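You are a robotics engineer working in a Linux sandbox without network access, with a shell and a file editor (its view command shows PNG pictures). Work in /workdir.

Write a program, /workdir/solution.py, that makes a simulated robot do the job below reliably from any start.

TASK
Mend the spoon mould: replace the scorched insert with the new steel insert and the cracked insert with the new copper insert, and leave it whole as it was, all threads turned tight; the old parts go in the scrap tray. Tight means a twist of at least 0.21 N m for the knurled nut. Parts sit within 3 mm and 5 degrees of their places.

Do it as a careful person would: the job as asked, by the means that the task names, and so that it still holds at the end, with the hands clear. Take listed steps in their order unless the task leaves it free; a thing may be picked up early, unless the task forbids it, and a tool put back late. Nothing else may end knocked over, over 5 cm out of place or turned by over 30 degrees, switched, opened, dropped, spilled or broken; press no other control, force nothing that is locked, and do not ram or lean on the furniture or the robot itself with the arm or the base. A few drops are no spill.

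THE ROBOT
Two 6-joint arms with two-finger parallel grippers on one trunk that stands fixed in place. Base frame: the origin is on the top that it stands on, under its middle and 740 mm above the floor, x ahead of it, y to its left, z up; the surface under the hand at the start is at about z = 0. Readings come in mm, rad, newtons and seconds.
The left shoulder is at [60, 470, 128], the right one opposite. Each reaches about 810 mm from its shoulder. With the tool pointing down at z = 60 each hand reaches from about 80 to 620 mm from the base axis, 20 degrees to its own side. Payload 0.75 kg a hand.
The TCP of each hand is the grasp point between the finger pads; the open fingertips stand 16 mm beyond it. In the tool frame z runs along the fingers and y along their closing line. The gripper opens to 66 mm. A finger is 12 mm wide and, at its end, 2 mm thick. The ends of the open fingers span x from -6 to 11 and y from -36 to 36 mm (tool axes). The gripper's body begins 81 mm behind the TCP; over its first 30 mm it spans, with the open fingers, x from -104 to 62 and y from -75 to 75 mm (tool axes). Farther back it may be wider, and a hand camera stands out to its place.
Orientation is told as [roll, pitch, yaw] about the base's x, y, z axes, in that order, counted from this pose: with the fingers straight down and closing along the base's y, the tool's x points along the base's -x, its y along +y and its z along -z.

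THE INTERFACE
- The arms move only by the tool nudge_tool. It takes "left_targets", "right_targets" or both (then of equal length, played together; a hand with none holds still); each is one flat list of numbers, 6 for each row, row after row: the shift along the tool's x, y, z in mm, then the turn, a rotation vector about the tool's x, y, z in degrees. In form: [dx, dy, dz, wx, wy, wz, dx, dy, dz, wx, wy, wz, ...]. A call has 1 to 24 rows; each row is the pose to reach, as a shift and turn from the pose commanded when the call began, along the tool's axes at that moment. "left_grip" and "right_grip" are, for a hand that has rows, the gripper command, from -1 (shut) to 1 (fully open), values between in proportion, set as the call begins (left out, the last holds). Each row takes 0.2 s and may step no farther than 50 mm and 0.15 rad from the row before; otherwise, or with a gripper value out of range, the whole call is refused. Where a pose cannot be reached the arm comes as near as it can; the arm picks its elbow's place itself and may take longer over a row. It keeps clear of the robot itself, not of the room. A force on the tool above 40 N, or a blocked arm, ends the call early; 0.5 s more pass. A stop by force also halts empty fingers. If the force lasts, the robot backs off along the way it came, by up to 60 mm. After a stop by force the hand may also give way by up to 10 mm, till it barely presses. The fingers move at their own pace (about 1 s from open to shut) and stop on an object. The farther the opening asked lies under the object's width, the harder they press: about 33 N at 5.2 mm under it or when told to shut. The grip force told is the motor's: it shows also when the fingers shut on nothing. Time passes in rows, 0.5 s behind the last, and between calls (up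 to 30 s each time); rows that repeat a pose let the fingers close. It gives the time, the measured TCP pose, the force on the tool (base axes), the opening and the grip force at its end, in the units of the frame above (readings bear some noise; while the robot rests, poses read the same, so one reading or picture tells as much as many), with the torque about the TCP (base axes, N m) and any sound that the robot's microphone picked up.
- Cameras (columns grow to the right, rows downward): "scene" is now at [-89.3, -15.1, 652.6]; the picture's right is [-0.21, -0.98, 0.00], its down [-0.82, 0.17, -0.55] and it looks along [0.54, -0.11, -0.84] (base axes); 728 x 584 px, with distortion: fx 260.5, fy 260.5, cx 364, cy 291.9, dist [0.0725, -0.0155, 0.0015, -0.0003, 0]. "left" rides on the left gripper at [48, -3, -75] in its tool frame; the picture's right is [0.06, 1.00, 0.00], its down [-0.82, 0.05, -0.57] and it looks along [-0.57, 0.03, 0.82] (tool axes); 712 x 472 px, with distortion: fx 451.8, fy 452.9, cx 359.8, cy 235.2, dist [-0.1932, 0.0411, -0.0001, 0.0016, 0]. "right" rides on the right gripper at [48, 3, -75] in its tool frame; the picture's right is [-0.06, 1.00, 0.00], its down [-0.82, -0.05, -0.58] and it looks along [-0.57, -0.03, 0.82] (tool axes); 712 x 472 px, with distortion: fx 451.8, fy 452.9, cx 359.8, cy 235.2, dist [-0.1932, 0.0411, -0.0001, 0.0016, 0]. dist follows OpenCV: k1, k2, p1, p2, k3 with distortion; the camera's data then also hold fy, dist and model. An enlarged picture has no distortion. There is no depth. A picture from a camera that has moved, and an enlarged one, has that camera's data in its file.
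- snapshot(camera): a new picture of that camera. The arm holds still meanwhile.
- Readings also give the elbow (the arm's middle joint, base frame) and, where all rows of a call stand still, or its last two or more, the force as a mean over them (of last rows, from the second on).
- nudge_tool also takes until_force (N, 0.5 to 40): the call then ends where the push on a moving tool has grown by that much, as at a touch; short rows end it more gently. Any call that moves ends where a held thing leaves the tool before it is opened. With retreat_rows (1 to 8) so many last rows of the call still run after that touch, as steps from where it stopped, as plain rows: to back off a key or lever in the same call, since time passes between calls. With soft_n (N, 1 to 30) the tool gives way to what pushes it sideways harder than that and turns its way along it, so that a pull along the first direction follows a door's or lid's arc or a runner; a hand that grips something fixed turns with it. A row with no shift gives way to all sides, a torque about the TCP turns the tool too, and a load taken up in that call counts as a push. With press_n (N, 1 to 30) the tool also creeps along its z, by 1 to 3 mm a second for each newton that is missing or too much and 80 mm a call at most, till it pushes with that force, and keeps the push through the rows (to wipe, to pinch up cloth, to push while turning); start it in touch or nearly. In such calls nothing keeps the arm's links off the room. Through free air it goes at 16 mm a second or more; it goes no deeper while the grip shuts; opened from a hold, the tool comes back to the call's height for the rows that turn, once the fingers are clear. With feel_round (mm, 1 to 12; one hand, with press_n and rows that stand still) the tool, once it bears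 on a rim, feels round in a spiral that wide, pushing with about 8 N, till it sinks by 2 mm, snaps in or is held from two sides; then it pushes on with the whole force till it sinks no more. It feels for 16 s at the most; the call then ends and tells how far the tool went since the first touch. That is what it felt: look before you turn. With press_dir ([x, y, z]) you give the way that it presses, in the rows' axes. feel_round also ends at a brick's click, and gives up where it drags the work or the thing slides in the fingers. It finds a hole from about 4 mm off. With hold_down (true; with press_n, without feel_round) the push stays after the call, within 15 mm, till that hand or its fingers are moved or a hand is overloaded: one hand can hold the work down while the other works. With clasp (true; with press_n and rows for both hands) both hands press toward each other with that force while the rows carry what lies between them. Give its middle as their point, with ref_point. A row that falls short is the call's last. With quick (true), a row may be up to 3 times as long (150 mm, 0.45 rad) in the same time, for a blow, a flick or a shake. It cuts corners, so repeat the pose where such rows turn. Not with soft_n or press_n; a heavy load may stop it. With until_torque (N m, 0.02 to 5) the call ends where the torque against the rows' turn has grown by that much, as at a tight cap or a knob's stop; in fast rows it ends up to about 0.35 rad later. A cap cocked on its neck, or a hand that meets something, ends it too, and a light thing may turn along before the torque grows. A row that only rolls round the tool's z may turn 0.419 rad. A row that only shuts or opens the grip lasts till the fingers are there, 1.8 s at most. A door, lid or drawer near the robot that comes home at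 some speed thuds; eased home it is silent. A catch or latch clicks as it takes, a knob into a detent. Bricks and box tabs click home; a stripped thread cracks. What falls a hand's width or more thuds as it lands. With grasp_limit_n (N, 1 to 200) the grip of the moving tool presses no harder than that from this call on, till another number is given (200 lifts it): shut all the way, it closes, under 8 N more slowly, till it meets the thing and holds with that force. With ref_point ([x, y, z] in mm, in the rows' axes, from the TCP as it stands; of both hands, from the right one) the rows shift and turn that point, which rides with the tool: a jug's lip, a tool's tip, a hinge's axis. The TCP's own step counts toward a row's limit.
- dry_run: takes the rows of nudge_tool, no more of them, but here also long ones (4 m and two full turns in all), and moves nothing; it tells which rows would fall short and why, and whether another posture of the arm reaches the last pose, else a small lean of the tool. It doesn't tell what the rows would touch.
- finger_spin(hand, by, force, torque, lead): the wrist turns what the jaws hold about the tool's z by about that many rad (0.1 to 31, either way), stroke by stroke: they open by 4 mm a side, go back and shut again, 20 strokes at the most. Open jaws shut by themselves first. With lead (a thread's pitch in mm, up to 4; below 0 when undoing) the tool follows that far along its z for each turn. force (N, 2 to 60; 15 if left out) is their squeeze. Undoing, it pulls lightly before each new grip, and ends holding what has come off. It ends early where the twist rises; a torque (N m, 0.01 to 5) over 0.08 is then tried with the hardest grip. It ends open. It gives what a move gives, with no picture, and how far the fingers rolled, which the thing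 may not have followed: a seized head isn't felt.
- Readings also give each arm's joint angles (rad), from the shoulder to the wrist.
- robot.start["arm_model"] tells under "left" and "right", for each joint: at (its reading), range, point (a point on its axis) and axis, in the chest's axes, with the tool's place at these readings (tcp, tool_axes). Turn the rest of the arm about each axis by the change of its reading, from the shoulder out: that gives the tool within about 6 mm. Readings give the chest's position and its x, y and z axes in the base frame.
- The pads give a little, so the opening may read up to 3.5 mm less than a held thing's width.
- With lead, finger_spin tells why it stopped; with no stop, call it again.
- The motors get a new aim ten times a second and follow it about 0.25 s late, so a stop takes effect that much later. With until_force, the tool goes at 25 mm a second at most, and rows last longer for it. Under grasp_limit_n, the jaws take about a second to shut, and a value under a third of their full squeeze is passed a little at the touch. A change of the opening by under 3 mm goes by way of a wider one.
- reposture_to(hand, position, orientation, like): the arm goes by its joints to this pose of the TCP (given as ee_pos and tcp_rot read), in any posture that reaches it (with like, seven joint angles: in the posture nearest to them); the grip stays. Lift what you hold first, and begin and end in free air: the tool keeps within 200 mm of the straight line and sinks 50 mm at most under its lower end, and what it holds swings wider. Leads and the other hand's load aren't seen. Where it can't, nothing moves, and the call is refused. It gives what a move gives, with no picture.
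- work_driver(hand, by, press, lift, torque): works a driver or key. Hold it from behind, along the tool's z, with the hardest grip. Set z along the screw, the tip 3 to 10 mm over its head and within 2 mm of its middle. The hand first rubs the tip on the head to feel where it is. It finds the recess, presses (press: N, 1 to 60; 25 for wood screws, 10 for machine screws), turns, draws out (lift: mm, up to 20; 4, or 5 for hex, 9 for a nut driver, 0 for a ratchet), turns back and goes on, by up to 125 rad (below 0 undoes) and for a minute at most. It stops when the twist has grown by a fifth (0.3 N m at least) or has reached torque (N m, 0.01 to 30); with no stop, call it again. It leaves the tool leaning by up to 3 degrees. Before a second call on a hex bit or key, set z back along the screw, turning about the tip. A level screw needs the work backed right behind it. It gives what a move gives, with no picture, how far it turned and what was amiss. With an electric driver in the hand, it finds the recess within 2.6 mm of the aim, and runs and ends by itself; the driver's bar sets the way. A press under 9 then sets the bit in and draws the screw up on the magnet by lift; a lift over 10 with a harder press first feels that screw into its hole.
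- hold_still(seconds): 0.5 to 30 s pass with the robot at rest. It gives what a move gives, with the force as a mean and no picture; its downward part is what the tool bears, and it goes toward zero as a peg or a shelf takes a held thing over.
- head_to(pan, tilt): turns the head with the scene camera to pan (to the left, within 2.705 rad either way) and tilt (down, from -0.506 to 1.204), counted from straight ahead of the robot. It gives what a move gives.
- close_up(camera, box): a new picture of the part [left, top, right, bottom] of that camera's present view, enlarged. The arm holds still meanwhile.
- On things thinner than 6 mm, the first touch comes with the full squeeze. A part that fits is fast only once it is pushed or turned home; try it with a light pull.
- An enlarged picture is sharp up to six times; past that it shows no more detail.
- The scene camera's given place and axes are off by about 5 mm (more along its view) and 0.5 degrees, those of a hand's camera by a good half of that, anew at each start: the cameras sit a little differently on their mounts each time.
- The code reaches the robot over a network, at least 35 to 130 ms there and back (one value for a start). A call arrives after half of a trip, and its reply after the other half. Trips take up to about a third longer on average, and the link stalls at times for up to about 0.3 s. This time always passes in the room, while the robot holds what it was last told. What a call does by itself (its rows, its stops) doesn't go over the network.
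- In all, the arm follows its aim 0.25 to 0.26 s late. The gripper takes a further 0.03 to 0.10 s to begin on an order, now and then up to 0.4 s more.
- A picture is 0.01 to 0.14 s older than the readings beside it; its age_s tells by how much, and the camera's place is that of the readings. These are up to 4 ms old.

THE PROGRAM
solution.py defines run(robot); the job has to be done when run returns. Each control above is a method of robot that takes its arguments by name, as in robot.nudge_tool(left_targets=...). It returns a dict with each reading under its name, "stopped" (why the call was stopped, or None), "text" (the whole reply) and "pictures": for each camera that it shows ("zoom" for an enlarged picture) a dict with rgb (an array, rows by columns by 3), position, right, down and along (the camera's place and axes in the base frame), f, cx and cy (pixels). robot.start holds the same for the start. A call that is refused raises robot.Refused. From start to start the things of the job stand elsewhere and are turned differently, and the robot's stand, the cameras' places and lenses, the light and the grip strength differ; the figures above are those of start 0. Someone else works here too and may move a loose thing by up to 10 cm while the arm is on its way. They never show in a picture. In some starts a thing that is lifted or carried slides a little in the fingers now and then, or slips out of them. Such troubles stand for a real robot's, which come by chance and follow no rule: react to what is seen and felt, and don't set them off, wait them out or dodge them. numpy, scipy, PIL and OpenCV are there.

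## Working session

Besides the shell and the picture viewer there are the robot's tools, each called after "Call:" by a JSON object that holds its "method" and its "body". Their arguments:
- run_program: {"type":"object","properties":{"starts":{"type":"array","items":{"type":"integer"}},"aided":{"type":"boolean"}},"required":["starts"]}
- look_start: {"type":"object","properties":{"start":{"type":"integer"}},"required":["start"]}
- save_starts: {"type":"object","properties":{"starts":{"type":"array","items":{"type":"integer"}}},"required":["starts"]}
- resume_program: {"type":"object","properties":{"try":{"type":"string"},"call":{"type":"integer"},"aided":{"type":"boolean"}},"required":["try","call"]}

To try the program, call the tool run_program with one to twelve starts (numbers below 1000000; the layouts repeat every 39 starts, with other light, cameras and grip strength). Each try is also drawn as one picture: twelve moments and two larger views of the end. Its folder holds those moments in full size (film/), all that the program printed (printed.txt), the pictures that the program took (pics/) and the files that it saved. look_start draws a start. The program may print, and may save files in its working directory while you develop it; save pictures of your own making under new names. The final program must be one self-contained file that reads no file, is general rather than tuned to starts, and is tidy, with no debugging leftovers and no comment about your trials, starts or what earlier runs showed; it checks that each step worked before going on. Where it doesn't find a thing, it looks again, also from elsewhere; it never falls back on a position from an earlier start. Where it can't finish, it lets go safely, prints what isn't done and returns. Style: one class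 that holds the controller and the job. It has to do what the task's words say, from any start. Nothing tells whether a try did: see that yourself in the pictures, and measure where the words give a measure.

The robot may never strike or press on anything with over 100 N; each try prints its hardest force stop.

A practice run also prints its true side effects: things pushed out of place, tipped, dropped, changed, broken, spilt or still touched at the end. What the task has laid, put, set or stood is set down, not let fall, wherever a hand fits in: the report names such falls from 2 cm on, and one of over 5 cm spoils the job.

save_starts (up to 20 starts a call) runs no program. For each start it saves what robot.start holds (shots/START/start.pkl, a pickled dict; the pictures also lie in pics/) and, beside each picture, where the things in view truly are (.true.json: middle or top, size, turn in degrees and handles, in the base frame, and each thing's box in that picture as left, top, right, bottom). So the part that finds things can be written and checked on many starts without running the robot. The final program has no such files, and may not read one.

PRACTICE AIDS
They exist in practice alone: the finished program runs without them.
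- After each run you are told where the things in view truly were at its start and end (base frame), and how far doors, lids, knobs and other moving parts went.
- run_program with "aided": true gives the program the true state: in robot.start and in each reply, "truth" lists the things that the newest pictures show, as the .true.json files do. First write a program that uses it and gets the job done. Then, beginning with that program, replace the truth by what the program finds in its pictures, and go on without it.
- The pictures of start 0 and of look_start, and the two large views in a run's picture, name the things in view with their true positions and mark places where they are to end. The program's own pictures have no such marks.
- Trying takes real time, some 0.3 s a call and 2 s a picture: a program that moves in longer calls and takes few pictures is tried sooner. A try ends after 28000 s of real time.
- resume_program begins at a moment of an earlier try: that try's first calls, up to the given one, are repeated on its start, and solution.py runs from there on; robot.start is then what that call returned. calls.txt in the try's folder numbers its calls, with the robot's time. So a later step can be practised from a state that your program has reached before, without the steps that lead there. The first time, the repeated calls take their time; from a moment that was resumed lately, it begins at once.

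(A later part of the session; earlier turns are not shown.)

```bash
cd /workdir; cat -n src/e_job.py | sed -n 1,290p
```

```text
     1	
     2	    # ------------------------------------------------------------ seeing where things are
     3	
     4	    def pieces(self, but=None):
     5	        """The shapes of the mould as far as it is put together."""
     6	        return [(BOLSTER, self.mould), *((part.shape, part.place) for part in self.parts
     7	                                         if part.seated and part is not but)]
     8	
     9	    def loose(self, but=None):
    10	        held = [arm.held for arm in self.arms]
    11	        return [part for part in self.parts if not part.seated and part.place is not None
    12	                and not any(part is other for other in (but, *held))]
    13	
    14	    def held_pieces(self, arm):
    15	        return [(arm.held.shape, self.hand(arm) @ arm.in_hand)] if arm.held else []
    16	
    17	    def place_mould(self, place):
    18	        for part in self.parts:
    19	            if part.seated:
    20	                part.place = place @ (part.seat if self.mould is None else inverse(self.mould) @ part.place)
    21	        self.mould = place
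    22	
    23	    def match_mould(self, view, pivot, spread, screens, tries=2000):
    24	        """Moves the view's camera to where the mould is seen from. Returns how well it fits."""
    25	        motion, score = fit(view, self.pieces(), pivot, spread, screens, tries)
    26	        if score > 0.45:
    27	            view.pose = inverse(motion) @ view.pose
    28	        return score
    29	
    30	    def sight(self, arm):
    31	        """Corrects the hand's pose from how its camera sees the mould. Returns the view."""
    32	        view, hand = self.glance(arm), self.hand(arm)
    33	        if arm.held:
    34	            self.check_grip(arm, view)
    35	            if arm.held.size[0] > 200:
    36	                return self.sight_from_head(arm)
    37	        spread, tries = ((2, 2, 2, 1, 1, 1), 2000) if arm.sighted else ((6, 6, 6, 3, 3, 3), 20000)
    38	        score = self.match_mould(view, pose(hand[:3, 3]), spread, self.held_pieces(arm), tries)
    39	        arm.sighted = score > 0.55
    40	        require(arm.sighted, "the mould is not where it was")
    41	        self.correct(arm, view.pose @ inverse(arm.mount))
    42	        return view
    43	
    44	    def sight_from_head(self, arm):
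    45	        """The same for a hand whose camera sees little but the long part that it holds."""
    46	        view, hand = self.scan(moved(self.mould, (0, 0, 60)), 175), self.hand(arm)
    47	        held, gripper = self.held_pieces(arm), [(GRIPPER, hand)]
    48	        score = self.match_mould(view, self.mould, (2, 2, 1, 0.2, 0.2, 0.3), held + gripper)
    49	        require(score > 0.45, "the mould is not where it was")
    50	        motion, score = fit(view, held, held[0][1], (2, 2, 1.5, 0.5, 0.5, 0.7), gripper)
    51	        require(score > 0.45, f"the {arm.held.name} is not seen over the mould")
    52	        self.correct(arm, motion @ hand)
    53	        return view
    54	
    55	    def check_grip(self, arm, view):
    56	        """Makes sure that the part is still held, and finds how it lies in the fingers."""
    57	        part, hand = arm.held, self.hand(arm)
    58	        require(self.holds(arm, part), f"the {part.name} has slipped out")
    59	        place = hand @ arm.in_hand
    60	        for spread in ((1, 0.7, 1, 0.7, 1.5, 0.7), (4, 1, 4, 1, 8, 1)):
    61	            motion, score = fit(view, [(part.shape, place)], hand, spread)
    62	            if score > 0.55:
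    63	                break
    64	        require(score > 0.4, f"the {part.name} is not seen in the hand")
    65	        arm.in_hand = inverse(hand) @ motion @ place
    66	
    67	    def holds(self, arm, part):
    68	        return part.width - 5 < self.opening(arm) < part.width + 4
    69	
    70	    def observe(self, arm, part, near):
    71	        """Measures a part's pose with the hand's camera, against the mould if it sits in it."""
    72	        if part.seated:
    73	            view, spread = self.sight(arm), (1, 1, 0.5, 0.5, 0.5, 0.5)
    74	            if part.shape is NUT:
    75	                spread = (0.4, 0.4, 4, 0.3, 0.3, 0.1)
    76	        else:
    77	            view, spread = self.glance(arm), (1.5, 1.5, 1.5, 2, 2, 1) if near else (7, 7, 4, 3, 3, 3)
    78	        if part.shape is NUT:
    79	            spread = (*spread[:5], 0.01)
    80	        motion, score = fit(view, [(part.shape, part.place)], part.place @ shift(z=part.size[2] / 2),
    81	                            spread, self.pieces(part) + self.held_pieces(arm), 2000 if near else 8000)
    82	        require(score > 0.5, f"the {part.name} is not where it was")
    83	        part.place = motion @ part.place
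    84	
    85	    # ------------------------------------------------------------ searching
    86	
    87	    def survey(self):
    88	        """Finds the mould, the board, the tray and the new inserts, and sights both hands."""
    89	        for arm in self.arms:
    90	            self.rest(arm)
    91	            arm.calibrated = arm.calibrated or self.calibrate(arm)
    92	        self.readings = self.robot.head_to(pan=-0.1, tilt=1.0)
    93	        self.head = make_view(self.robot.snapshot(camera="scene")["pictures"]["scene"])
    94	        self.find_mould()
    95	        view = self.scan(*TABLE_VIEWS[0])
    96	        boards = [(*fit(view, [(BOARD, guess)], guess, (3, 3, 1, 0.3, 0.3, 1), self.pieces()), guess)
    97	                  for guess in sweep(view, BOARD, BOARD_TOP, 0, "green", 3)]
    98	        require(boards, "the board is not found")
    99	        motion, _, guess = max(boards, key=lambda board: board[1])
   100	        self.board = level(motion @ guess, 0)
   101	        for part in (self.tray, self.steel, self.copper):
   102	            self.locate(part)
   103	        for part in self.parts:
   104	            part.arm = self.right
   105	        for nut in self.nuts:
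   106	            nut.arm = min(self.arms, key=lambda arm: distance_from(arm, nut.place))
   107	            hand = self.mould @ nut.seat @ nut.grip
   108	            roll = wrist_roll(nut.arm, hand)[1]
   109	            nut.seat = nut.seat @ turn("z", np.degrees(np.clip(roll, -2.6, 2.6) - roll))
   110	            nut.place = self.mould @ nut.seat
   111	        for arm, nut in zip(self.arms, self.nuts):
   112	            self.travel(arm, self.mould @ shift(*nut.seat[:3, 3] * [1.3, 0, 2.3])
   113	                        @ turn("z", yaw_of(nut.seat)) @ FROM_ABOVE)
   114	            self.sight(arm)
   115	
   116	    def views(self, near=None):
   117	        """Pictures to search, each with whether it is the head's; the hands look last."""
   118	        self.rest(*self.arms)
   119	        for centre, reach in ([] if near is None else [(near[:3, 3], 200)]) + TABLE_VIEWS:
   120	            yield self.scan(centre, reach), True
   121	        for arm, side in ((self.right, -1), (self.left, 1)):
   122	            for x, y, yaw in ((380, 200, 0), (200, 260, 90), (380, 60, 0), (260, 40, 90)):
   123	                self.travel(arm, shift(x, side * y, 200) @ turn("z", side * yaw) @ FROM_ABOVE)
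   124	                yield self.glance(arm), False
   125	
   126	    def find_mould(self):
   127	        """Finds the mould, and tilts and lifts the head's camera so that it stands on the board."""
   128	        shape, top, floor, colour = ((PLATE, 16, 51, "blue") if self.plate.seated
   129	                                     else (BOLSTER, 21, BOARD_TOP, "grey"))
   130	        for view, from_head in self.views(self.mould):
   131	            for guess in sweep(view, shape, top, floor, colour, 3):
   132	                self.place_mould(level(guess @ turn("z", 180 * (guess[1, 0] > 0)), BOARD_TOP))
   133	                close = self.scan(moved(self.mould, (0, 0, 45)), 175) if from_head else view
   134	                motion, score = fit(close, self.pieces(), self.mould, (3, 3, 4, 0.5, 0.5, 1.5), tries=4000)
   135	                if score > 0.55:
   136	                    seen = motion @ self.mould
   137	                    self.place_mould(level(seen, BOARD_TOP))
   138	                    if from_head:
   139	                        self.head_fix = self.mould @ inverse(seen) @ self.head_fix
   140	                    for arm in self.arms:
   141	                        arm.sighted = False
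   142	                    return
   143	        raise RuntimeError("the mould is not found")
   144	
   145	    def recognise(self, view, part, guess):
   146	        """How well a part fits the picture near a guess, in its colour, and the pose found."""
   147	        results = []
   148	        for spin in (0, 180) if part.shape is INSERT else (0,):
   149	            place = guess @ turn("z", spin)
   150	            tilt = 5 if part.shape is INSERT else 2
   151	            motion, score = fit(view, [(part.shape, place)], place @ shift(z=part.size[2] / 2),
   152	                                (3, 3, 2, tilt, tilt, 3), self.pieces(part))
   153	            results.append((score, motion @ place))
   154	        score, place = max(results, key=lambda result: result[0])
   155	        edges = [len(visible_edges([(part.shape, place)], view.pose[:3, 3], screens)[0])
   156	                 for screens in (self.pieces(part), ())]
   157	        coloured = 1 if part.shape is TRAY else colour_share(view, part.colour, place, part.size)
   158	        return score * min(1, edges[0] / edges[1] + 0.4) * min(1, coloured + 0.1), place
   159	
   160	    def locate(self, part):
   161	        """Searches for a loose thing that is not known to be anywhere."""
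   162	        taken = [obstacle(self.mould, (125, 45), 0), obstacle(IDENTITY, (0, 0), 0, 55),
   163	                 *(obstacle(pose(arm.shoulder), (0, 0), 0, 100) for arm in self.arms),
   164	                 *(obstacle(other.place, other.size[:2] / 2, 0) for other in self.loose(part))]
   165	        for view, from_head in self.views(part.place):
   166	            guesses = sweep(view, part.shape, part.size[2], 3 + 3 * (part.shape is TRAY), part.colour, 10)
   167	            found = [self.recognise(view, part, guess) for guess in guesses
   168	                     if min(gap(guess[:3, 3], block) for block in taken) > 0]
   169	            found = sorted((item for item in found if item[0] > 0.4), key=lambda item: -item[0])[:3]
   170	            if from_head:
   171	                found = [self.recognise(self.scan(place[:3, 3], 160 + 40 * (part.size[0] > 100)), part, place)
   172	                         for _, place in found]
   173	            score, place = max(found, key=lambda item: item[0], default=(0, None))
   174	            if score > 0.62:
   175	                if part.shape is not INSERT and part.place is not None and place[:, 0] @ part.place[:, 0] < 0:
   176	                    place = place @ turn("z", 180)
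   177	                part.place = place
   178	                return
   179	        raise RuntimeError(f"the {part.name} is not found")
   180	
   181	    def review(self):
   182	        """Makes sure that the loose parts still lie where they did."""
   183	        self.rest(*self.arms)
   184	        for part in [self.tray, *self.loose()]:
   185	            view = self.scan(part.place[:3, 3], 160 + 40 * (part.size[0] > 100))
   186	            score, place = self.recognise(view, part, part.place)
   187	            if score < 0.55:
   188	                self.locate(part)
   189	
   190	    def identify_inserts(self):
   191	        """Tells the scorched insert from the cracked one, and which way round each lies."""
   192	        self.rest(*self.arms)
   193	        view = self.scan(moved(self.mould, (0, 0, 30)), 175)
   194	        require(self.match_mould(view, self.mould, (2, 2, 1, 0.2, 0.2, 0.3), ()) > 0.5, "the mould is not where it was")
   195	        pockets = []
   196	        for part in (self.scorched, self.cracked):
   197	            spins = {spin: fit(view, [(INSERT, part.place @ turn("z", spin))], part.place,
   198	                               (1, 1, 0.3, 0.3, 0.3, 0.5), self.pieces(part))[1] for spin in (0, 180)}
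   199	            pockets.append((colour_share(view, "brown", part.place, (64, 34, 23)),
   200	                            part.seat @ turn("z", max(spins, key=spins.get))))
   201	        pockets.sort(key=lambda pocket: -pocket[0])
   202	        require(pockets[0][0] > pockets[1][0] + 0.2, "neither insert looks scorched")
   203	        for old, new, (_, seat) in zip((self.scorched, self.cracked), (self.steel, self.copper), pockets):
   204	            old.seat, old.place, new.seat = seat, self.mould @ seat, seat
   205	            old.grip = new.grip = turn("z", yaw_of(seat)) @ new.grip
   206	
   207	    # ------------------------------------------------------------ making room
   208	
   209	    def obstacles(self, but=None, reserved=True):
   210	        blocks = fixed_obstacles(self.arms, self.mould, self.tray.place, self.board)
   211	        for part in self.loose(but):
   212	            blocks += blocks_of(part, part.place)
   213	        for part in self.parts:
   214	            if reserved and part.spot is not None and part is not but:
   215	                blocks += blocks_of(part, part.spot)
   216	        return blocks
   217	
   218	    def best_spot(self, part, holds, blocks, near):
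   219	        spots, room = free_spots(part, holds, blocks, self.board)
   220	        if not len(spots):
   221	            return None, 0
   222	        best = np.argmax(room - effort(spots, near))
   223	        return spots[best], room[best]
   224	
   225	    def make_room(self):
   226	        """Reserves spots for handing inserts over, for the plate and for the frame.
   227	
   228	        A new insert that leaves too little room for the two is moved.
   229	        """
   230	        self.plate.spot = self.frame.spot = None
   231	        holds = [(arm, self.steel.grip) for arm in self.arms]
   232	        spot, _ = self.best_spot(self.steel, holds, self.obstacles(), shift(150, 150))
   233	        self.relay = [] if spot is None else blocks_of(self.steel, spot)
   234	        for blocks in (self.obstacles(), fixed_obstacles(self.arms, self.mould, self.tray.place, self.board)):
   235	            spots = free_spots(self.plate, [(self.right, self.plate.grip)], blocks + self.relay, self.board)
   236	            self.plate.spot, self.frame.spot, room = best_pair(self.plate, *spots, self.mould)
   237	            if room > 14:
   238	                break
   239	        require(room > 0, "there is no room for the plate and the frame")
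   240	        reserved = blocks_of(self.plate, self.plate.spot) + blocks_of(self.frame, self.frame.spot)
   241	        for part in self.loose():
   242	            if clearance(part.place[None], footprint(part), reserved)[0] < 10:
   243	                self.park(self.pick(part))
   244	
   245	    # ------------------------------------------------------------ handling parts
   246	
   247	    def choose_grasp(self, part):
   248	        """The arm and the spin of the grip to take a part with; its own if there is room."""
   249	        if part.seated:
   250	            return part.arm, 0
   251	        spins = np.arange(0, 360, 30 if part.shape is NUT else 180)
   252	        hands = np.array([part.place @ turn("z", spin) @ part.grip for spin in spins])
   253	        options = []
   254	        for arm in self.arms:
   255	            room = np.minimum(hand_room(arm, hands, part.opening, self.obstacles(part, False)), AMPLE_ROOM)
   256	            direct = (arm is part.arm) & ((spins == 0) | (part.shape is NUT)) & (room > 0)
   257	            worth = room + 100 * direct - 0.5 * np.abs(wrist_roll(arm, hands)[1])
   258	            options.append((worth.max(), arm, spins[np.argmax(worth)]))
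   259	        _, arm, spin = max(options, key=lambda option: option[0])
   260	        if part.shape is NUT:
   261	            part.place, spin = part.place @ turn("z", spin), 0
   262	        return arm, spin
   263	
   264	    def approach(self, arm, part, spin=0):
   265	        """Brings the open fingers round a part, looking at it from far and from near."""
   266	        grip = turn("z", spin) @ part.grip
   267	        self.travel(arm, part.place @ grip @ shift(17, 0, -60), part.opening)
   268	        self.observe(arm, part, near=False)
   269	        self.glide(arm, part.place @ grip @ shift(z=-27))
   270	        self.observe(arm, part, near=True)
   271	        self.settle(arm, part.place @ grip @ shift(z=-22), 1.5)
   272	        self.glide(arm, part.place @ grip, pace=6)
   273	        self.settle(arm, part.place @ grip, 0.8)
   274	
   275	    def grasp(self, arm, part, opening=0):
   276	        self.send(arm, [arm.aim], opening)
   277	        require(self.holds(arm, part), f"the fingers did not close on the {part.name}")
   278	        arm.angles = self.joint_angles(arm)
   279	
   280	    def take(self, arm, part):
   281	        """Lifts the grasped part clear of where it lies."""
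   282	        arm.held, arm.in_hand, arm.empty_sag = part, inverse(self.hand(arm)) @ part.place, arm.sag
   283	        rise = 18 + (part.entry - (inverse(self.mould @ part.seat) @ part.place)[2, 3] if part.seated else 0)
   284	        if not self.lift(arm, max(rise, 18)):
   285	            self.release(arm)
   286	            raise RuntimeError(f"the {part.name} is stuck")
   287	        part.seated = False
   288	        self.check_grip(arm, self.glance(arm))
   289	
   290	    def pick(self, part):
```

```bash
cd /workdir; cat -n src/e_job.py | sed -n 290,560p
```

```text
   290	    def pick(self, part):
   291	        """Picks a part up, and returns the arm that holds it."""
   292	        for arm in self.arms:
   293	            if arm.held is part:
   294	                return arm
   295	        arm, spin = self.choose_grasp(part)
   296	        self.approach(arm, part, spin)
   297	        if part.seated and part.shape is NUT:
   298	            self.unscrew(arm, part)
   299	        else:
   300	            self.grasp(arm, part)
   301	        self.take(arm, part)
   302	        return arm
   303	
   304	    def fetch(self, part):
   305	        """Gets a part into its own arm the right way round, by way of the table if it must."""
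   306	        for _ in range(3):
   307	            arm = self.pick(part)
   308	            askew = rotation_vector(arm.in_hand @ part.grip)
   309	            if arm is part.arm and np.linalg.norm(askew) < 0.2:
   310	                return arm
   311	            self.park(arm)
   312	        raise RuntimeError(f"the {part.name} can't be taken the right way round")
   313	
   314	    def release(self, arm):
   315	        part = arm.held
   316	        self.relax(arm)
   317	        part.place = self.hand(arm) @ arm.in_hand
   318	        self.send(arm, [arm.aim], opening=part.opening)
   319	        arm.held, arm.sag = None, arm.empty_sag
   320	        arm.angles = self.joint_angles(arm)
   321	        self.glide(arm, self.hand(arm) @ shift(z=-40), pace=8)
   322	
   323	    def set_down(self, arm, spot):
   324	        """Puts the held part down on a spot and makes sure that it lies there."""
   325	        part = arm.held
   326	        self.travel(arm, shift(z=25) @ spot @ inverse(arm.in_hand))
   327	        self.check_grip(arm, self.glance(arm))
   328	        self.glide(arm, shift(z=10) @ spot @ inverse(arm.in_hand))
   329	        self.feel(arm, plan(arm, [shift(z=-14) @ spot @ inverse(arm.in_hand)], 3), push=8)
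   330	        height = (self.hand(arm) @ arm.in_hand)[2, 3] - spot[2, 3]
   331	        require(abs(height) < 8, f"the {part.name} met something where it was to lie")
   332	        self.release(arm)
   333	        self.observe(arm, part, near=False)
   334	
   335	    def park(self, arm):
   336	        """Puts the held part on a free spot, from which its own arm can take it again."""
   337	        part, near = arm.held, self.hand(arm) @ arm.in_hand
   338	        holds = [(arm, inverse(arm.in_hand)), (part.arm, part.grip)]
   339	        near = shift(x=-100) @ near if part.spot is None else part.spot
   340	        spot, room = self.best_spot(part, holds, self.obstacles(part) + self.relay, near)
   341	        if room < 14:
   342	            spot, room = self.best_spot(part, holds, self.obstacles(part), near)
   343	        if room < 5:
   344	            spot, room = self.best_spot(part, holds, self.obstacles(part, False), near)
   345	        require(room > 0, f"there is no room for the {part.name}")
   346	        self.set_down(arm, spot)
   347	        part.spot = None
   348	
   349	    def height_over_seat(self, part, place):
   350	        """The highest that the middle of either end of a part is over its seat."""
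   351	        ends = np.outer([-1, 1], [part.size[0] / 2, 0, 0])
   352	        return moved(inverse(self.mould @ part.seat) @ place, ends)[:, 2].max()
   353	
   354	    def enter(self, arm, part, aside):
   355	        """Lines the held part up over its seat and slips it in. Returns whether it went in."""
   356	        mouth = self.mould @ part.seat @ shift(*aside, part.entry)
   357	        lever = max(10, part.size[0] / 2)
   358	        self.glide(arm, poised(arm, mouth @ inverse(arm.in_hand), 10))
   359	        self.settle(arm, poised(arm, mouth @ inverse(arm.in_hand), 7), 1.0, lever)
   360	        self.sight(arm)
   361	        self.settle(arm, poised(arm, mouth @ inverse(arm.in_hand), 6), 0.55, lever)
   362	        step = shoulder_step(arm, arm.angles, -3)
   363	        self.feel(arm, [arm.angles + count * step for count in range(2, 6)])
   364	        self.check_grip(arm, self.glance(arm))
   365	        return self.height_over_seat(part, self.hand(arm) @ arm.in_hand) < part.entry - 3
   366	
   367	    def seat(self, part):
   368	        """Puts a part into its seat in the mould; a nut comes to rest where the thread begins."""
   369	        arm = self.fetch(part)
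   370	        seat = self.mould @ part.seat
   371	        home = THREAD_LENGTH if part.shape is NUT else 0
   372	        self.travel(arm, seat @ shift(0, 0, part.entry + 22) @ inverse(arm.in_hand) @ shift(x=-12 * (part.shape is NUT)))
   373	        self.sight(arm)
   374	        for count in range(12):
   375	            aside = 0.7 * (count > 2) * np.array([np.cos(2.4 * count), np.sin(2.4 * count)])
   376	            if self.enter(arm, part, aside):
   377	                self.feel(arm, plan(arm, [seat @ shift(z=home - 9) @ inverse(arm.in_hand)], 4))
   378	                self.check_grip(arm, self.glance(arm))
   379	                if self.height_over_seat(part, self.hand(arm) @ arm.in_hand) < home + 2.5:
   380	                    break
   381	            self.relax(arm)
   382	            self.glide(arm, shift(z=part.entry + 12 - self.height_over_seat(part, self.hand(arm) @ arm.in_hand))
   383	                       @ self.hand(arm), pace=6, free=False)
   384	            self.check_grip(arm, self.glance(arm))
   385	        else:
   386	            raise RuntimeError(f"the {part.name} does not go into its seat")
   387	        self.release(arm)
   388	        part.seated, part.place = True, seat @ shift(z=home)
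   389	        self.check_seat(arm, part, home)
   390	
   391	    def check_seat(self, arm, part, height=0):
   392	        """Backs the hand away from a part, and makes sure that it sits that high over its seat."""
   393	        self.glide(arm, part.place @ part.grip @ shift(17, 0, -60))
   394	        self.observe(arm, part, near=False)
   395	        miss = difference(self.mould @ part.seat @ shift(z=height), part.place)
   396	        require(np.abs(miss[:3]).max() < 2.7 and np.abs(miss[3:]).max() < 0.05,
   397	                f"the {part.name} does not sit right")
   398	
   399	    # ------------------------------------------------------------ the nuts
   400	
   401	    def roll(self, arm, end, rise=0, opening=None, pace=0.41, **options):
   402	        """Turns the wrist alone until it is at the end, counted clockwise from its middle."""
   403	        sense = -np.sign(arm.axes[5, 2])
   404	        start, before = arm.angles[5] * sense, arm.aim
   405	        count = int(abs(end - start) / pace) + 1
   406	        aims = [before @ shift(z=-rise * share) @ turn("z", np.degrees((end - start) * share))
   407	                for share in np.arange(1, count + 1) / count]
   408	        stopped = self.send(arm, aims + aims[-1:], opening, **options)
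   409	        arm.angles = self.joint_angles(arm)
   410	        if stopped:
   411	            arm.aim = before @ turn("z", np.degrees(arm.angles[5] * sense - start))
   412	        return stopped
   413	
   414	    def regrip(self, arm, nut, end, squeeze=4):
   415	        """Lets go of the nut, winds the wrist back to the end and takes hold again."""
   416	        self.send(arm, [arm.aim], opening=nut.width + 11)
   417	        require(not self.roll(arm, end), "the wrist was stopped")
   418	        place = nut.place @ turn("z", yaw_of(self.hand(arm)) - yaw_of(nut.place))
   419	        self.settle(arm, place @ nut.grip, 1.0, 5)
   420	        self.grasp(arm, nut, nut.width - squeeze)
   421	
   422	    def stroke(self, arm, nut, sense, **options):
   423	        """Turns a nut by nearly a turn, clockwise for sense 1. Returns why it stopped, if it did."""
   424	        seat = self.mould @ nut.seat
   425	        self.regrip(arm, nut, -sense * ROLL_LIMIT)
   426	        stopped = self.roll(arm, sense * ROLL_LIMIT, -sense * STROKE, **options)
   427	        height = self.height_over_seat(nut, nut.place) - sense * STROKE
   428	        nut.place = seat @ shift(z=np.clip(height, 0, THREAD_LENGTH))
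   429	        return stopped
   430	
   431	    def unscrew(self, arm, nut):
   432	        """Turns a nut off its thread, and ends holding it."""
   433	        left = THREAD_LENGTH + 1 - self.height_over_seat(nut, nut.place)
   434	        for _ in range(max(1, int(np.ceil(left / STROKE)))):
   435	            require(not self.stroke(arm, nut, -1), f"the {nut.name} does not turn")
   436	        nut.place = nut.place @ turn("z", yaw_of(self.hand(arm)) - yaw_of(nut.place))
   437	
   438	    def leave_nut(self, arm, nut):
   439	        """Lets go of a nut on its thread, and makes sure that it is as far down as reckoned."""
   440	        self.relax(arm)
   441	        self.send(arm, [arm.aim], opening=nut.opening)
   442	        arm.angles = self.joint_angles(arm)
   443	        self.glide(arm, self.hand(arm) @ shift(z=-30), pace=8)
   444	        self.travel(arm, nut.place @ nut.grip @ shift(17, 0, -60))
   445	        self.check_seat(arm, nut)
   446	
   447	    def run_down(self, nut):
   448	        """Turns a nut down its thread until it is close over the plate."""
   449	        arm = nut.arm
   450	        self.approach(arm, nut)
   451	        height = min(self.height_over_seat(nut, nut.place), THREAD_LENGTH)
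   452	        for _ in range(int(height / STROKE)):
   453	            if self.stroke(arm, nut, 1, until_torque=0.12):
   454	                break
   455	        self.leave_nut(arm, nut)
   456	
   457	    def tighten(self, nut, twist=TIGHT):
   458	        """Turns a nut until it bears, then on in small steps until the wrist reads that twist."""
   459	        arm = nut.arm
   460	        self.approach(arm, nut)
   461	        for _ in range(3):
   462	            if self.stroke(arm, nut, 1, until_torque=0.12):
   463	                break
   464	        self.regrip(arm, nut, -2, squeeze=nut.width)
   465	        peak = 0
   466	        for _ in range(70):
   467	            require(not self.send(arm, [arm.aim @ turn("z", 3)]), "the wrist was stopped")
   468	            torque = self.readings[arm.side + "_ft_torque"][2]
   469	            peak = max(peak, torque)
   470	            if peak > twist or torque < peak - 0.25:
   471	                break
   472	        self.leave_nut(arm, nut)
   473	        require(peak > 0.7 * twist, f"the {nut.name} is not tight")
   474	
   475	    # ------------------------------------------------------------ the job
   476	
   477	    def take_off(self, part):
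   478	        if part.seated and part.shape is not NUT:
   479	            self.review()
   480	        self.park(self.pick(part))
   481	
   482	    def scrap(self, part):
   483	        """Lays an old insert into its half of the tray."""
   484	        arm = self.pick(part)
   485	        side = 32 if part is self.scorched else -32
   486	        spots = np.array([self.tray.place @ shift(0, side, TRAY_FLOOR) @ turn("z", spin) for spin in (0, 180)])
   487	        hands = spots @ inverse(arm.in_hand)
   488	        spin = 180 * np.argmin(np.abs(wrist_roll(arm, hands)[1]))
   489	        self.travel(arm, shift(z=100) @ hands[spin // 180])
   490	        self.observe(arm, self.tray, near=False)
   491	        spot = level(self.tray.place, BOARD_TOP) @ shift(0, side, TRAY_FLOOR) @ turn("z", spin)
   492	        self.set_down(arm, spot)
   493	
   494	    def inspect(self):
   495	        """Takes the hands clear and looks the finished work over."""
   496	        self.find_mould()
   497	        self.review()
   498	        for part in (self.scorched, self.cracked):
   499	            if gap(moved(part.place, footprint(part)), obstacle(self.tray.place, (65, 85), 0)).max() > 0:
   500	                self.scrap(part)
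   501	        self.rest(*self.arms)
   502	
   503	    def steps(self):
   504	        left, right = self.nuts
   505	        return [("finding the things", self.survey), ("making room", self.make_room),
   506	                *((f"taking off the {part.name}", self.take_off, part)
   507	                  for part in (left, right, self.plate, self.frame)),
   508	                ("telling the inserts apart", self.identify_inserts),
   509	                ("scrapping the scorched insert", self.scrap, self.scorched),
   510	                ("fitting the steel insert", self.seat, self.steel),
   511	                ("scrapping the cracked insert", self.scrap, self.cracked),
   512	                *((f"fitting the {part.name}", self.seat, part)
   513	                  for part in (self.copper, self.frame, self.plate, left, right)),
   514	                *((f"running the {nut.name} down", self.run_down, nut) for nut in (left, right)),
   515	                ("turning the right nut snug", self.tighten, right, SNUG),
   516	                *((f"tightening the {nut.name}", self.tighten, nut) for nut in (left, right)),
   517	                ("the last check", self.inspect)]
   518	
   519	    def get_clear(self, arm):
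   520	        """Takes a hand up from where a step broke off; it keeps what it still holds."""
   521	        arm.angles = self.joint_angles(arm)
   522	        if arm.held and not self.holds(arm, arm.held):
   523	            arm.held.place, arm.held.seated = self.hand(arm) @ arm.in_hand, False
   524	            arm.held, arm.sag = None, arm.empty_sag
   525	        opening = None if arm.held else min(66, max(self.opening(arm) + 12, 43))
   526	        self.send(arm, [arm.aim], opening)
   527	        rise = TRAVEL_HEIGHT - self.hand(arm)[2, 3]
   528	        if rise > 5:
   529	            self.glide(arm, shift(z=rise) @ self.hand(arm), pace=8, free=False)
   530	
   531	    def recover(self):
   532	        """Gets the hands clear and finds everything anew."""
   533	        for arm in self.arms:
   534	            if not arm.resting:
   535	                self.get_clear(arm)
   536	        if self.board is not None:
   537	            self.find_mould()
   538	            self.review()
   539	
   540	    def attempt(self, name, step, *arguments):
   541	        """Does a step, over again if something goes wrong. Returns whether it was done."""
   542	        for count in range(5):
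   543	            try:
   544	                if count:
   545	                    self.recover()
   546	                step(*arguments)
   547	                return True
   548	            except (RuntimeError, self.robot.Refused) as trouble:
   549	                print(f"While {name}: {trouble}.")
   550	        return False
   551	
   552	    def mend(self):
   553	        steps = self.steps()
   554	        while steps and self.attempt(*steps[0]):
   555	            del steps[0]
   556	        print("Not done: " + ", ".join(step[0] for step in steps) if steps else "The mould is mended.")
   557	
   558	
   559	def run(robot):
   560	    MouldMender(robot).mend()
```

```bash
cd /workdir; cat dev/build.py dev/suffix.py; cat dev/show.py; cat dev/pecks.py; ls runs/023_start4
```

```text
"""build.py final | dev [last] [exp] | resume RUN STEP [last] [exp]"""
import sys,glob,base64,zlib,os
src=''.join(open(f).read() for f in sorted(glob.glob('/workdir/src/[a-z]_*.py')))
a=sys.argv[1:]
if a[0]!='final':
    first,state,base=0,'',0
    if a[0]=='resume':
        first=int(a[2]); f=glob.glob(f'/workdir/runs/{a[1]}/ck_{first:02d}_*.pkl')[0]
        state=base64.b64encode(zlib.compress(open(f,'rb').read())).decode(); base=int(f[:-4].split('_')[-1]); print('try',a[1],'call',base); a=a[2:]
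    src+=open('/workdir/dev/suffix.py').read()+f'FIRST,LAST,BASE,STATE={first},{int(a[1]) if len(a)>1 else 99},{base},{state!r}\n'
    if len(a)>2: src+=open(a[2]).read()
compile(src,'solution.py','exec'); open('/workdir/solution.py','w').write(src)


# ======================================================== dev only
import pickle, time, io, base64, traceback, zlib
np.set_printoptions(suppress=True, precision=1, linewidth=200, sign=' ')
SHAPES=dict(BOLSTER=BOLSTER,INSERT=INSERT,FRAME=FRAME,PLATE=PLATE,NUT=NUT,TRAY=TRAY,FINGERS=FINGERS,BOARD=BOARD,GRIPPER=GRIPPER)
def sname(o):
    for k,v in SHAPES.items():
        if o is v: return k
class P(pickle.Pickler):
    def persistent_id(s,o): return sname(o)
class U(pickle.Unpickler):
    def persistent_load(s,k): return SHAPES[k]
class Spy:
    def __init__(s, robot): s.robot=robot; s.start=robot.start; s.Refused=robot.Refused; s.n=0; s.pics=0; s.log=[]; s.truth=[]; s.seen={}
    def __getattr__(s, name):
        f=getattr(s.robot,name)
        def g(**k):
            r=f(**k); s.n+=1; s.pics+=len(r.get('pictures') or ())
            if r.get('pictures') and r.get('truth'):
                s.truth=r['truth']; held=[a.held.name for a in D.arms if a.held]
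                for t in s.truth:
                    if 'centre' in t and t['name']!='knurled nut':
                        o=s.seen.get(t['name']); s.seen[t['name']]=(t,t['name'] in held)
                        if o and not o[1] and t['name'] not in held and np.linalg.norm(np.subtract(o[0]['centre'],t['centre']))>8: LOG('MOVED',t['name'],o[0]['centre'],o[0].get('yaw'),'->',t['centre'],t.get('yaw'),'tilt',t.get('tilt'))
            s.log.append((name,k,{a:b for a,b in r.items() if a not in('pictures',)}))
            if r.get('stopped'): LOG('STOPPED',r['stopped'])
            snd=[l for l in r['text'].split('\n') if 'sound' in l.lower() or 'heard' in l.lower()]
            if snd: LOG('SOUND',snd)
            return r
        return g
LAST_TROUBLE=[]; _print=print
def print(*a,**k):
    _print(*a,**k)
    if 'file' not in k: LAST_TROUBLE.append(a[0]); LOG('PRINT',*a)
FITS=[]; D=None; T0=time.time()
def LOG(*a):
    with open('log.txt','a') as f: print('%4d %5.0f p%d'%(D.robot.n,D.readings['clock'],D.robot.pics),*a,file=f)
_fit=fit
def fit(view,pieces,pivot,spread,screens=(),tries=2000):
    m,s=_fit(view,pieces,pivot,spread,screens,tries)
    FITS.append(dict(pic=getattr(view,'index',-1),pose=view.pose,pieces=[(sname(a),b) for a,b in pieces],screens=[(sname(a),b) for a,b in screens],motion=m,score=s,pivot=pivot,spread=spread,tries=tries,opening=getattr(view,'opening',None),mount=getattr(view,'mount',None)))
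    return m,s
def six(A): return '%s %s'%(A[:3,3],np.degrees(Rotation.from_matrix(A[:3,:3]).as_euler('xyz')))
class Dev(MouldMender):
    tm=None
    def true_of(s,part):
        T=s.robot.truth
        for t in T:
            if t['name']=='mould bolster': s.tm=shift(*t['centre'][:2],6)@turn('z',t['yaw'])
        if s.tm is None or s.mould is None: return ''
        c=[t for t in T if t['name']==('knurled nut' if part.shape is NUT else part.name)]
        if not c: return ''
        here=(inverse(s.mould)@(part.place if not any(a.held is part for a in s.arms) else [s.hand(a)@a.in_hand for a in s.arms if a.held is part][0]))[:3,3]
        ps=[(moved(inverse(s.tm),[*t['centre'][:2],t['foot_top_z'][0]]),t) for t in c]
        p,t=min(ps,key=lambda q:np.linalg.norm(q[0]-here))
        return 'TRUE %s yaw %d tilt %s'%(p,(t['yaw']-yaw_of(s.tm)+180)%360-180,t.get('tilt'))
    def rel(s,place): return six(inverse(s.mould)@place)
    def glance(s,arm):
        v=super().glance(arm); v.index=s.robot.pics; v.opening=s.opening(arm); v.mount=arm.mount; return v
    def scan(s,c,r):
        v=super().scan(c,r); v.index=s.robot.pics; return v
    def sight(s,arm):
        before=s.hand(arm); n=len(FITS)
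        try: return super().sight(arm)
        finally:
            d=difference(s.hand(arm),before)
            LOG(' sight',arm.side,['%.2f'%f['score'] for f in FITS[n:]],'fix',d[:3],np.degrees(d[3:]),*(('held',s.rel(s.hand(arm)@arm.in_hand),s.true_of(arm.held)) if arm.held else ()))
    def check_grip(s,arm,view):
        n=len(FITS); part=arm.held
        try: return super().check_grip(arm,view)
        finally: LOG(' grip',['%.2f'%f['score'] for f in FITS[n:]],six(arm.in_hand@part.grip),'w',s.opening(arm),'at',s.rel(s.hand(arm)@arm.in_hand),s.true_of(part))
    def observe(s,arm,part,near):
        try: return super().observe(arm,part,near)
        finally: LOG(' observe',part.name,'%.2f'%FITS[-1]['score'],s.rel(part.place),s.true_of(part))
    def locate(s,part):
        try: return super().locate(part)
        finally: LOG(' locate',part.name,['%.2f'%f['score'] for f in FITS[-4:]],*((s.rel(part.place),s.true_of(part)) if part.place is not None else ()))
    def feel(s,arm,path,*a,**k):
        n=s.robot.n; z=s.hand(arm)[2,3]; z0=s.reading(arm)[2,3]; r=super().feel(arm,path,*a,**k)
        LOG(' feel',r,'plan',np.array([hand_at(arm,a)[2,3]-z for a in path[:s.robot.n-n]]),'got',np.array([c[2][arm.side+'_ee_pos'][2]-z0 for c in s.robot.log[n:]]),'F',np.array([c[2][arm.side+'_wrist_force'][2] for c in s.robot.log[n:]]).round().astype(int))
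        return r
    def settle(s,arm,goal,tolerance=0.55,lever=40):
        n=s.robot.n; d0=difference(goal,s.hand(arm)); super().settle(arm,goal,tolerance,lever); d=difference(goal,s.hand(arm))
        LOG(' settle',s.robot.n-n,d0[:3],'->',d[:3],np.degrees(d[3:]),'sag',arm.sag*1000)
    def travel(s,arm,goal,opening=None):
        super().travel(arm,goal,opening); LOG(' travel',arm.side,goal[:3,3],'miss',difference(goal,s.hand(arm))[:3])
    def roll(s,arm,end,*a,**k):
        r=super().roll(arm,end,*a,**k); LOG(' roll',end,'q %.3f'%arm.angles[5],'w',s.opening(arm),s.readings[arm.side+'_grasp_force'],'z %.1f'%s.hand(arm)[2,3],'T',s.readings[arm.side+'_ft_torque'][2],r or ''); return r
    def save(s):
        st={k:v for k,v in s.__dict__.items() if k not in('robot','readings')}
        if st['head'] is not None: st['head']=SimpleNamespace(**{k:v for k,v in vars(st['head']).items() if k not in('rgb','masked')})
        b=io.BytesIO(); P(b).dump(st); return b.getvalue()
    def steps(s): return super().steps()[FIRST:LAST]
    def recover(s):
        LOG('RECOVER',repr(LAST_TROUBLE[-1:])); super().recover()
    def tighten(s,nut,*a):
        n=s.robot.n
        try: super().tighten(nut,*a)
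        finally: LOG(' twist',[c[2][nut.arm.side+'_ft_torque'][2] for c in s.robot.log[n:] if c[0]=='nudge_tool' and len(c[1].get(nut.arm.side+'_targets',()))==6 and abs(c[1][nut.arm.side+'_targets'][5]-3)<1e-3])
    def lift(s,arm,rise):
        n=s.robot.n; a=s.hand(arm); r=super().lift(arm,rise); LOG(' lift',r,s.robot.n-n,rise,difference(s.hand(arm),a)[:3],'sag',arm.sag*1000); return r
    def attempt(s,name,step,*args):
        k=[n[0] for n in MouldMender.steps(s)].index(name)
        last=max([i+1 for i,c in enumerate(s.robot.log) if c[0]=='nudge_tool'],default=0)
        open('ck_%02d_%d.pkl'%(k,last+BASE),'wb').write(s.save())
        LOG('=====',k,name,'real %.0f'%(time.time()-T0))
        return super().attempt(name,step,*args)
def run(robot):
    global D
    D=Dev.__new__(Dev); D.robot=Spy(robot); D.readings=robot.start
    if STATE: D.__dict__.update(U(io.BytesIO(zlib.decompress(base64.b64decode(STATE)))).load())
    else: D.__init__(D.robot)
    try: (EXPERIMENT or Dev.mend)(D)
    except Exception as e:
        LOG(traceback.format_exc()); print('FAILED',repr(e)[:150])
    finally:
        print('calls',D.robot.n,'clock',D.readings['clock'],'real %.0f'%(time.time()-T0))
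        pickle.dump(dict(log=D.robot.log,fits=FITS),open('log.pkl','wb'))
EXPERIMENT=None
"""show.py RUN cols scale pic[:k] ...  overlays of the fits made on those pictures"""
exec(open('/workdir/dev/lib.py').read())
run=sys.argv[1]; F=files(run); d=pickle.load(open(f'/workdir/runs/{run}/log.pkl','rb')); ims=[]
if not os.path.exists(f'/workdir/runs/{run}/ck_00_0.pkl'): F=F[1:]
for a in sys.argv[4:]:
    n=int(a); v=loadpic(F[n-1]); img=None; t=''
    fs=[f for f in d['fits'] if f['pic']==n][-3:]
    for f,col in zip(fs,((255,0,255),(0,255,255),(0,0,255))):
        v.pose=f['pose']; img=draw(v,[(globals()[s],f['motion']@p) for s,p in f['pieces']],[(globals()[s],p) for s,p in f['screens']],img,col); t+=' %.2f'%f['score']
    ims.append(label(img if img is not None else v.rgb[:,:,::-1].copy(),a+t))
sheet(ims,int(sys.argv[2]),float(sys.argv[3]))
import sys,re,glob
for f in sorted(glob.glob(f'runs/{sys.argv[1]}_start*/log.txt'),key=lambda f:int(f.split('start')[1].split('/')[0])):
    out=[]
    for sec in open(f).read().split('===== ')[1:]:
        if not sec.split(' ',1)[1].startswith('fitting'): continue
        L=sec.split('\n'); r=''
        for i,l in enumerate(L):
            if 'feel' in l and re.search(r'plan \[ *-6\. +-9\.',l):
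                m=re.search(r'TRUE \[(.*?)\] yaw (\S+) tilt (\d+)',L[i+1]); ok=i+2<len(L) and 'feel' in L[i+2]
                r+=('+' if ok else '-')+(m.group(3) if m else '?')
        out.append(sec.split()[3][:3]+':'+r[:40])
    print(f.split('/')[1][4:],' '.join(out))
calls.txt
ck_00_0.pkl
ck_01_22.pkl
ck_02_52.pkl
ck_03_112.pkl
ck_04_175.pkl
ck_05_224.pkl
ck_06_270.pkl
ck_07_273.pkl
ck_08_305.pkl
ck_09_380.pkl
ck_10_412.pkl
ck_11_450.pkl
film
film.png
log.pkl
log.txt
pics
printed.txt
solution.py
```

```bash
cd /workdir; for s in 4 8 17 3 9; do echo == $s; cat runs/023_start$s/printed.txt | cut -c1-160; done; grep -n "PRINT" runs/023_start8/log.txt | head -3; n=$(grep -n "did not get" runs/023_start8/log.txt | head -1 | cut -d: -f1); sed -n "$((n-14)),$((n+8))p" runs/023_start8/log.txt | cut -c1-200
```

```text
== 4
While fitting the retainer frame: the retainer frame does not go into its seat.
While fitting the retainer frame: the retainer frame does not go into its seat.
While fitting the retainer frame: the right arm was stopped in row 2 (right hand): the force on the tool passed its limit at 40 N (the readings are from after t
While fitting the retainer frame: the right arm was stopped in row 5 (right hand): the held thing left the tool; the commanded pose is now the measured one.
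While fitting the retainer frame: the retainer frame is not found.
Not done: fitting the retainer frame, fitting the sprue plate, fitting the left nut, fitting the right nut, running the left nut down, running the right nut dow
calls 1132 clock 1220.2 real 2279
== 8
While fitting the copper insert: the copper insert is not where it was.
While running the left nut down: the left nut does not sit right.
While tightening the right nut: the left arm did not get where it was sent.
While tightening the right nut: the left arm did not get where it was sent.
While tightening the right nut: the left arm did not get where it was sent.
While tightening the right nut: the left arm did not get where it was sent.
While tightening the right nut: the left arm did not get where it was sent.
Not done: tightening the right nut, the last check
calls 862 clock 1171.0 real 2088
== 17
While fitting the copper insert: the left arm did not get where it was sent.
While fitting the copper insert: row 1 steps farther than a row can; nothing moved.
While fitting the copper insert: row 1 steps farther than a row can; nothing moved.
While fitting the copper insert: row 1 steps farther than a row can; nothing moved.
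While fitting the copper insert: row 1 steps farther than a row can; nothing moved.
Not done: fitting the copper insert, fitting the retainer frame, fitting the sprue plate, fitting the left nut, fitting the right nut, running the left nut down
calls 394 clock 574.8 real 1095
== 3
While tightening the right nut: the left arm did not get where it was sent.
The mould is mended.
calls 789 clock 1030.5 real 2022
== 9
While fitting the copper insert: the fingers did not close on the copper insert.
While tightening the right nut: the left arm did not get where it was sent.
The mould is mended.
calls 882 clock 1214.7 real 2198
212: 436   602 p83 PRINT While fitting the copper insert: the copper insert is not where it was.
358: 716   942 p142 PRINT While running the left nut down: the left nut does not sit right.
447: 854  1164 p159 PRINT While tightening the right nut: the left arm did not get where it was sent.
 830  1133 p158  settle 1 [-0.5  0.6 -6.6] -> [-0.4  0.5  0.7] [-0.7 -0.   0.1] sag [ -2.   -9.2  -5.9   0.2   2.5 -14.8]
 831  1135 p158  settle 0 [ 0.   0.2  0.3] -> [ 0.   0.2  0.3] [-0.3 -0.1  0. ] sag [ -2.  -11.7  -2.9   0.2  -0.4 -14.6]
 833  1138 p158  roll -2.92 q 2.906 w 40.1 0.0 z 84.6 T -0.01 
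 833  1138 p158  settle 0 [ 0.   0.1  2.5] -> [ 0.   0.1  2.5] [-0.3 -0.2 -0. ] sag [ -2.  -11.7  -2.9   0.2  -0.4 -14.6]
 835  1139 p158 STOPPED stopped in row 2 (left hand): the torque grew by the amount asked; the commanded pose is now the measured one
 835  1140 p158  roll 2.92 q 2.863 w 27.7 15.6 z 84.8 T -0.35 stopped in row 2 (left hand): the torque grew by the amount asked; the commanded pose is now the measured one
 837  1142 p158  roll -2 q 2.047 w 40.5 0.0 z 85.0 T -0.02 
 839  1144 p158  settle 2 [-0.6  1.5  1. ] -> [-0.1  0.5  1.1] [-0.4 -0.2 -0.2] sag [ -2.4 -16.2   0.8   1.2  -2.3 -47.8]
 851  1159 p158  travel left [ 286.9   45.1  146. ] miss [ 1.3  0.4  2.9]
 853  1160 p159  sight left ['0.72'] fix [ 0.5 -0.4  0.5] [-0.1  0.   0.1]
 853  1160 p159  observe left nut 0.71 [-101.7    0.4   62.7] [   0.   -0. -180.] TRUE [-102.6    0.1   61. ] yaw 123 tilt 0
 853  1160 p159  twist [0.6, 0.53, 0.54, 0.47, 0.42, 0.37, 0.28]
 853  1160 p159 ===== 19 tightening the right nut real 2079
 854  1164 p159  twist []
 854  1164 p159 PRINT While tightening the right nut: the left arm did not get where it was sent.
 854  1164 p159 RECOVER ['While tightening the right nut: the left arm did not get where it was sent.']
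 856  1166 p159 PRINT While tightening the right nut: the left arm did not get where it was sent.
 856  1166 p159 RECOVER ['While tightening the right nut: the left arm did not get where it was sent.']
 858  1168 p159 PRINT While tightening the right nut: the left arm did not get where it was sent.
 858  1168 p159 RECOVER ['While tightening the right nut: the left arm did not get where it was sent.']
 860  1170 p159 PRINT While tightening the right nut: the left arm did not get where it was sent.
 860  1170 p159 RECOVER ['While tightening the right nut: the left arm did not get where it was sent.']
 862  1171 p159 PRINT While tightening the right nut: the left arm did not get where it was sent.
```

```bash
cd /workdir; for s in 3 9; do n=$(grep -n "did not get" runs/023_start$s/log.txt | head -1 | cut -d: -f1); sed -n "$((n-10)),$((n+4))p" runs/023_start$s/log.txt | cut -c1-200; echo; done; cat dev/lib.py
```

```text
 713   951 p131 STOPPED stopped in row 7 (left hand): the torque grew by the amount asked; the commanded pose is now the measured one
 713   954 p131  roll 2.92 q 0.447 w 27.2 13.7 z 85.9 T -0.16 stopped in row 7 (left hand): the torque grew by the amount asked; the commanded pose is now the measured one
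 715   957 p131  roll -2 q 2.019 w 40.2 0.0 z 86.0 T 0.0 
 716   958 p131  settle 1 [ 0.5  0.7  0.5] -> [ 0.2  0.3  2.2] [ 0.3 -0.1 -0.8] sag [ -0.2 -21.5   5.   10.1  -3.5 -13.2]
 744   984 p131  travel left [ 302.6   18.5  146.5] miss [-0.1  0.3  3.8]
 746   984 p132  sight left ['0.74'] fix [-0.3 -0.1  1.1] [-0.2 -0.1 -0. ]
 746   984 p132  observe left nut 0.70 [-102.2   -0.7   62.5] [ -0.   0. 180.] TRUE [-102.1    1.    61. ] yaw 95 tilt 0
 746   984 p132  twist [0.24, 0.29, 0.29, 0.34, 0.34, 0.33, 0.36, 0.37, 0.37, 0.37, 0.38, 0.35, 0.38, 0.4, 0.39, 0.39, 0.42, 0.43, 0.43, 0.5, 0.42, 0.45, 0.66]
 746   984 p132 ===== 19 tightening the right nut real 1931
 747   989 p132  twist []
 747   989 p132 PRINT While tightening the right nut: the left arm did not get where it was sent.
 747   989 p132 RECOVER ['While tightening the right nut: the left arm did not get where it was sent.']
 749   990 p132  travel left [ 300.  440.  220.] miss [10.9  1.9 -5.1]
 755   997 p137  travel right [ 336.1 -216.4  146. ] miss [ 2.4 -1.1  3.8]
 756   997 p138  sight right ['0.81'] fix [ 1.   0.5  0.2] [ 0.  -0.   0.1]

 809  1129 p146 STOPPED stopped in row 9 (left hand): the torque grew by the amount asked; the commanded pose is now the measured one
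 809  1133 p146  roll 2.92 q -0.140 w 27.2 13.1 z 83.9 T -0.2 stopped in row 9 (left hand): the torque grew by the amount asked; the commanded pose is now the measured one
 811  1137 p146  roll -2 q 2.011 w 40.3 0.1 z 84.2 T -0.03 
 815  1141 p146  settle 4 [-2.  -1.1  1.8] -> [-0.  -0.4  1.8] [ 0.5 -0.5 -0.4] sag [ -1.9 -20.9   2.8   6.9   4.4 -20.5]
 843  1169 p146  travel left [ 321.6   35.5  146. ] miss [-1.3 -0.2  0. ]
 845  1170 p147  sight left ['0.81'] fix [ 0.3 -0.3  0.7] [-0.1 -0.3  0.1]
 845  1170 p147  observe left nut 0.78 [-102.3    0.4   61.6] [   0.    0. -180.] TRUE [-102.6    0.2   61. ] yaw 78 tilt 0
 845  1170 p147  twist [0.21, 0.25, 0.22, 0.28, 0.31, 0.27, 0.32, 0.3, 0.32, 0.35, 0.37, 0.34, 0.38, 0.4, 0.38, 0.4, 0.42, 0.41, 0.45, 0.49, 0.54, 0.55, 0.62]
 845  1170 p147 ===== 19 tightening the right nut real 2130
 846  1175 p147  twist []
 846  1175 p147 PRINT While tightening the right nut: the left arm did not get where it was sent.
 846  1175 p147 RECOVER ['While tightening the right nut: the left arm did not get where it was sent.']
 848  1178 p147  travel left [ 300.  440.  220.] miss [11.4  2.4 -1.1]
 854  1183 p152  travel right [ 282.8 -199.5  147. ] miss [-1.1  1.6  2.7]
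 855  1183 p153  sight right ['0.86'] fix [ 0.4 -1.1  0.5] [ 0. -0.  0.]

import sys,pickle,json,glob,time,os
exec(''.join(open(f).read() for f in sorted(glob.glob('/workdir/src/[abc]_*.py'))))
np.set_printoptions(suppress=True,precision=1,linewidth=220)
def loadpic(path):
    d=json.load(open(path.replace('.png','.json')));d['rgb']=cv2.imread(path)[:,:,::-1].copy();return make_view(d)
def pic(run,n): return loadpic(glob.glob(f'/workdir/runs/{run}/pics/{n:03d}_*.png')[0])
def draw(view,pieces,screens=(),img=None,col=(255,0,255),k=1):
    if img is None: img=cv2.resize(np.ascontiguousarray(view.rgb[:,:,::-1]),None,fx=k,fy=k,interpolation=cv2.INTER_CUBIC)
    P,_=visible_edges(pieces,view.pose[:3,3],screens)
    for u,v in (pixels_of(view,P)+.5)*k-.5:
        if 0<=u<img.shape[1]-1 and 0<=v<img.shape[0]-1: img[int(round(v)),int(round(u))]=col
    return img
def sheet(ims,cols=3,scale=1,out='/workdir/dev/m.png'):
    h=max(i.shape[0] for i in ims);w=max(i.shape[1] for i in ims);S=np.zeros((h*((len(ims)+cols-1)//cols),w*cols,3),np.uint8)
    for n,i in enumerate(ims): S[n//cols*h:n//cols*h+i.shape[0],n%cols*w:n%cols*w+i.shape[1]]=i
    cv2.imwrite(out,cv2.resize(S,None,fx=scale,fy=scale,interpolation=cv2.INTER_AREA) if scale!=1 else S)
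def label(img,t): cv2.putText(img,str(t),(5,18),0,.55,(0,0,0),3);cv2.putText(img,str(t),(5,18),0,.55,(0,255,255),1);return img
def truepose(t): return shift(*t['centre'][:2],t['centre'][2]-t['size'][2]/2)@turn('z',t['yaw'])
def err(a,b,sym=360): return np.r_[a[:3,3]-b[:3,3],(yaw_of(a)-yaw_of(b)+sym/2)%sym-sym/2]
def runs(prefix): return sorted((os.path.basename(r) for r in glob.glob(f'/workdir/runs/{prefix}_*')),key=lambda r:int(r.split('start')[1]))
def assembled(M): return [(BOLSTER,M),(FRAME,M@shift(z=29)),(PLATE,M@shift(z=45)),(NUT,M@shift(102,0,61)),(NUT,M@shift(-102,0,61))]
def files(run): return [f for f in sorted(glob.glob(f'/workdir/runs/{run}/pics/*.png'),key=lambda f:int(os.path.basename(f).split('_')[0])) if not os.path.basename(f).startswith('000_')]
def collected(run):
    d=pickle.load(open(f'/workdir/runs/{run}/log.pkl','rb'));F=files(run)[1:]
    for r,f in zip(d['rec'],F): r['file']=f
    return d['truth'],{r['tag']:r for r in d['rec']}
```

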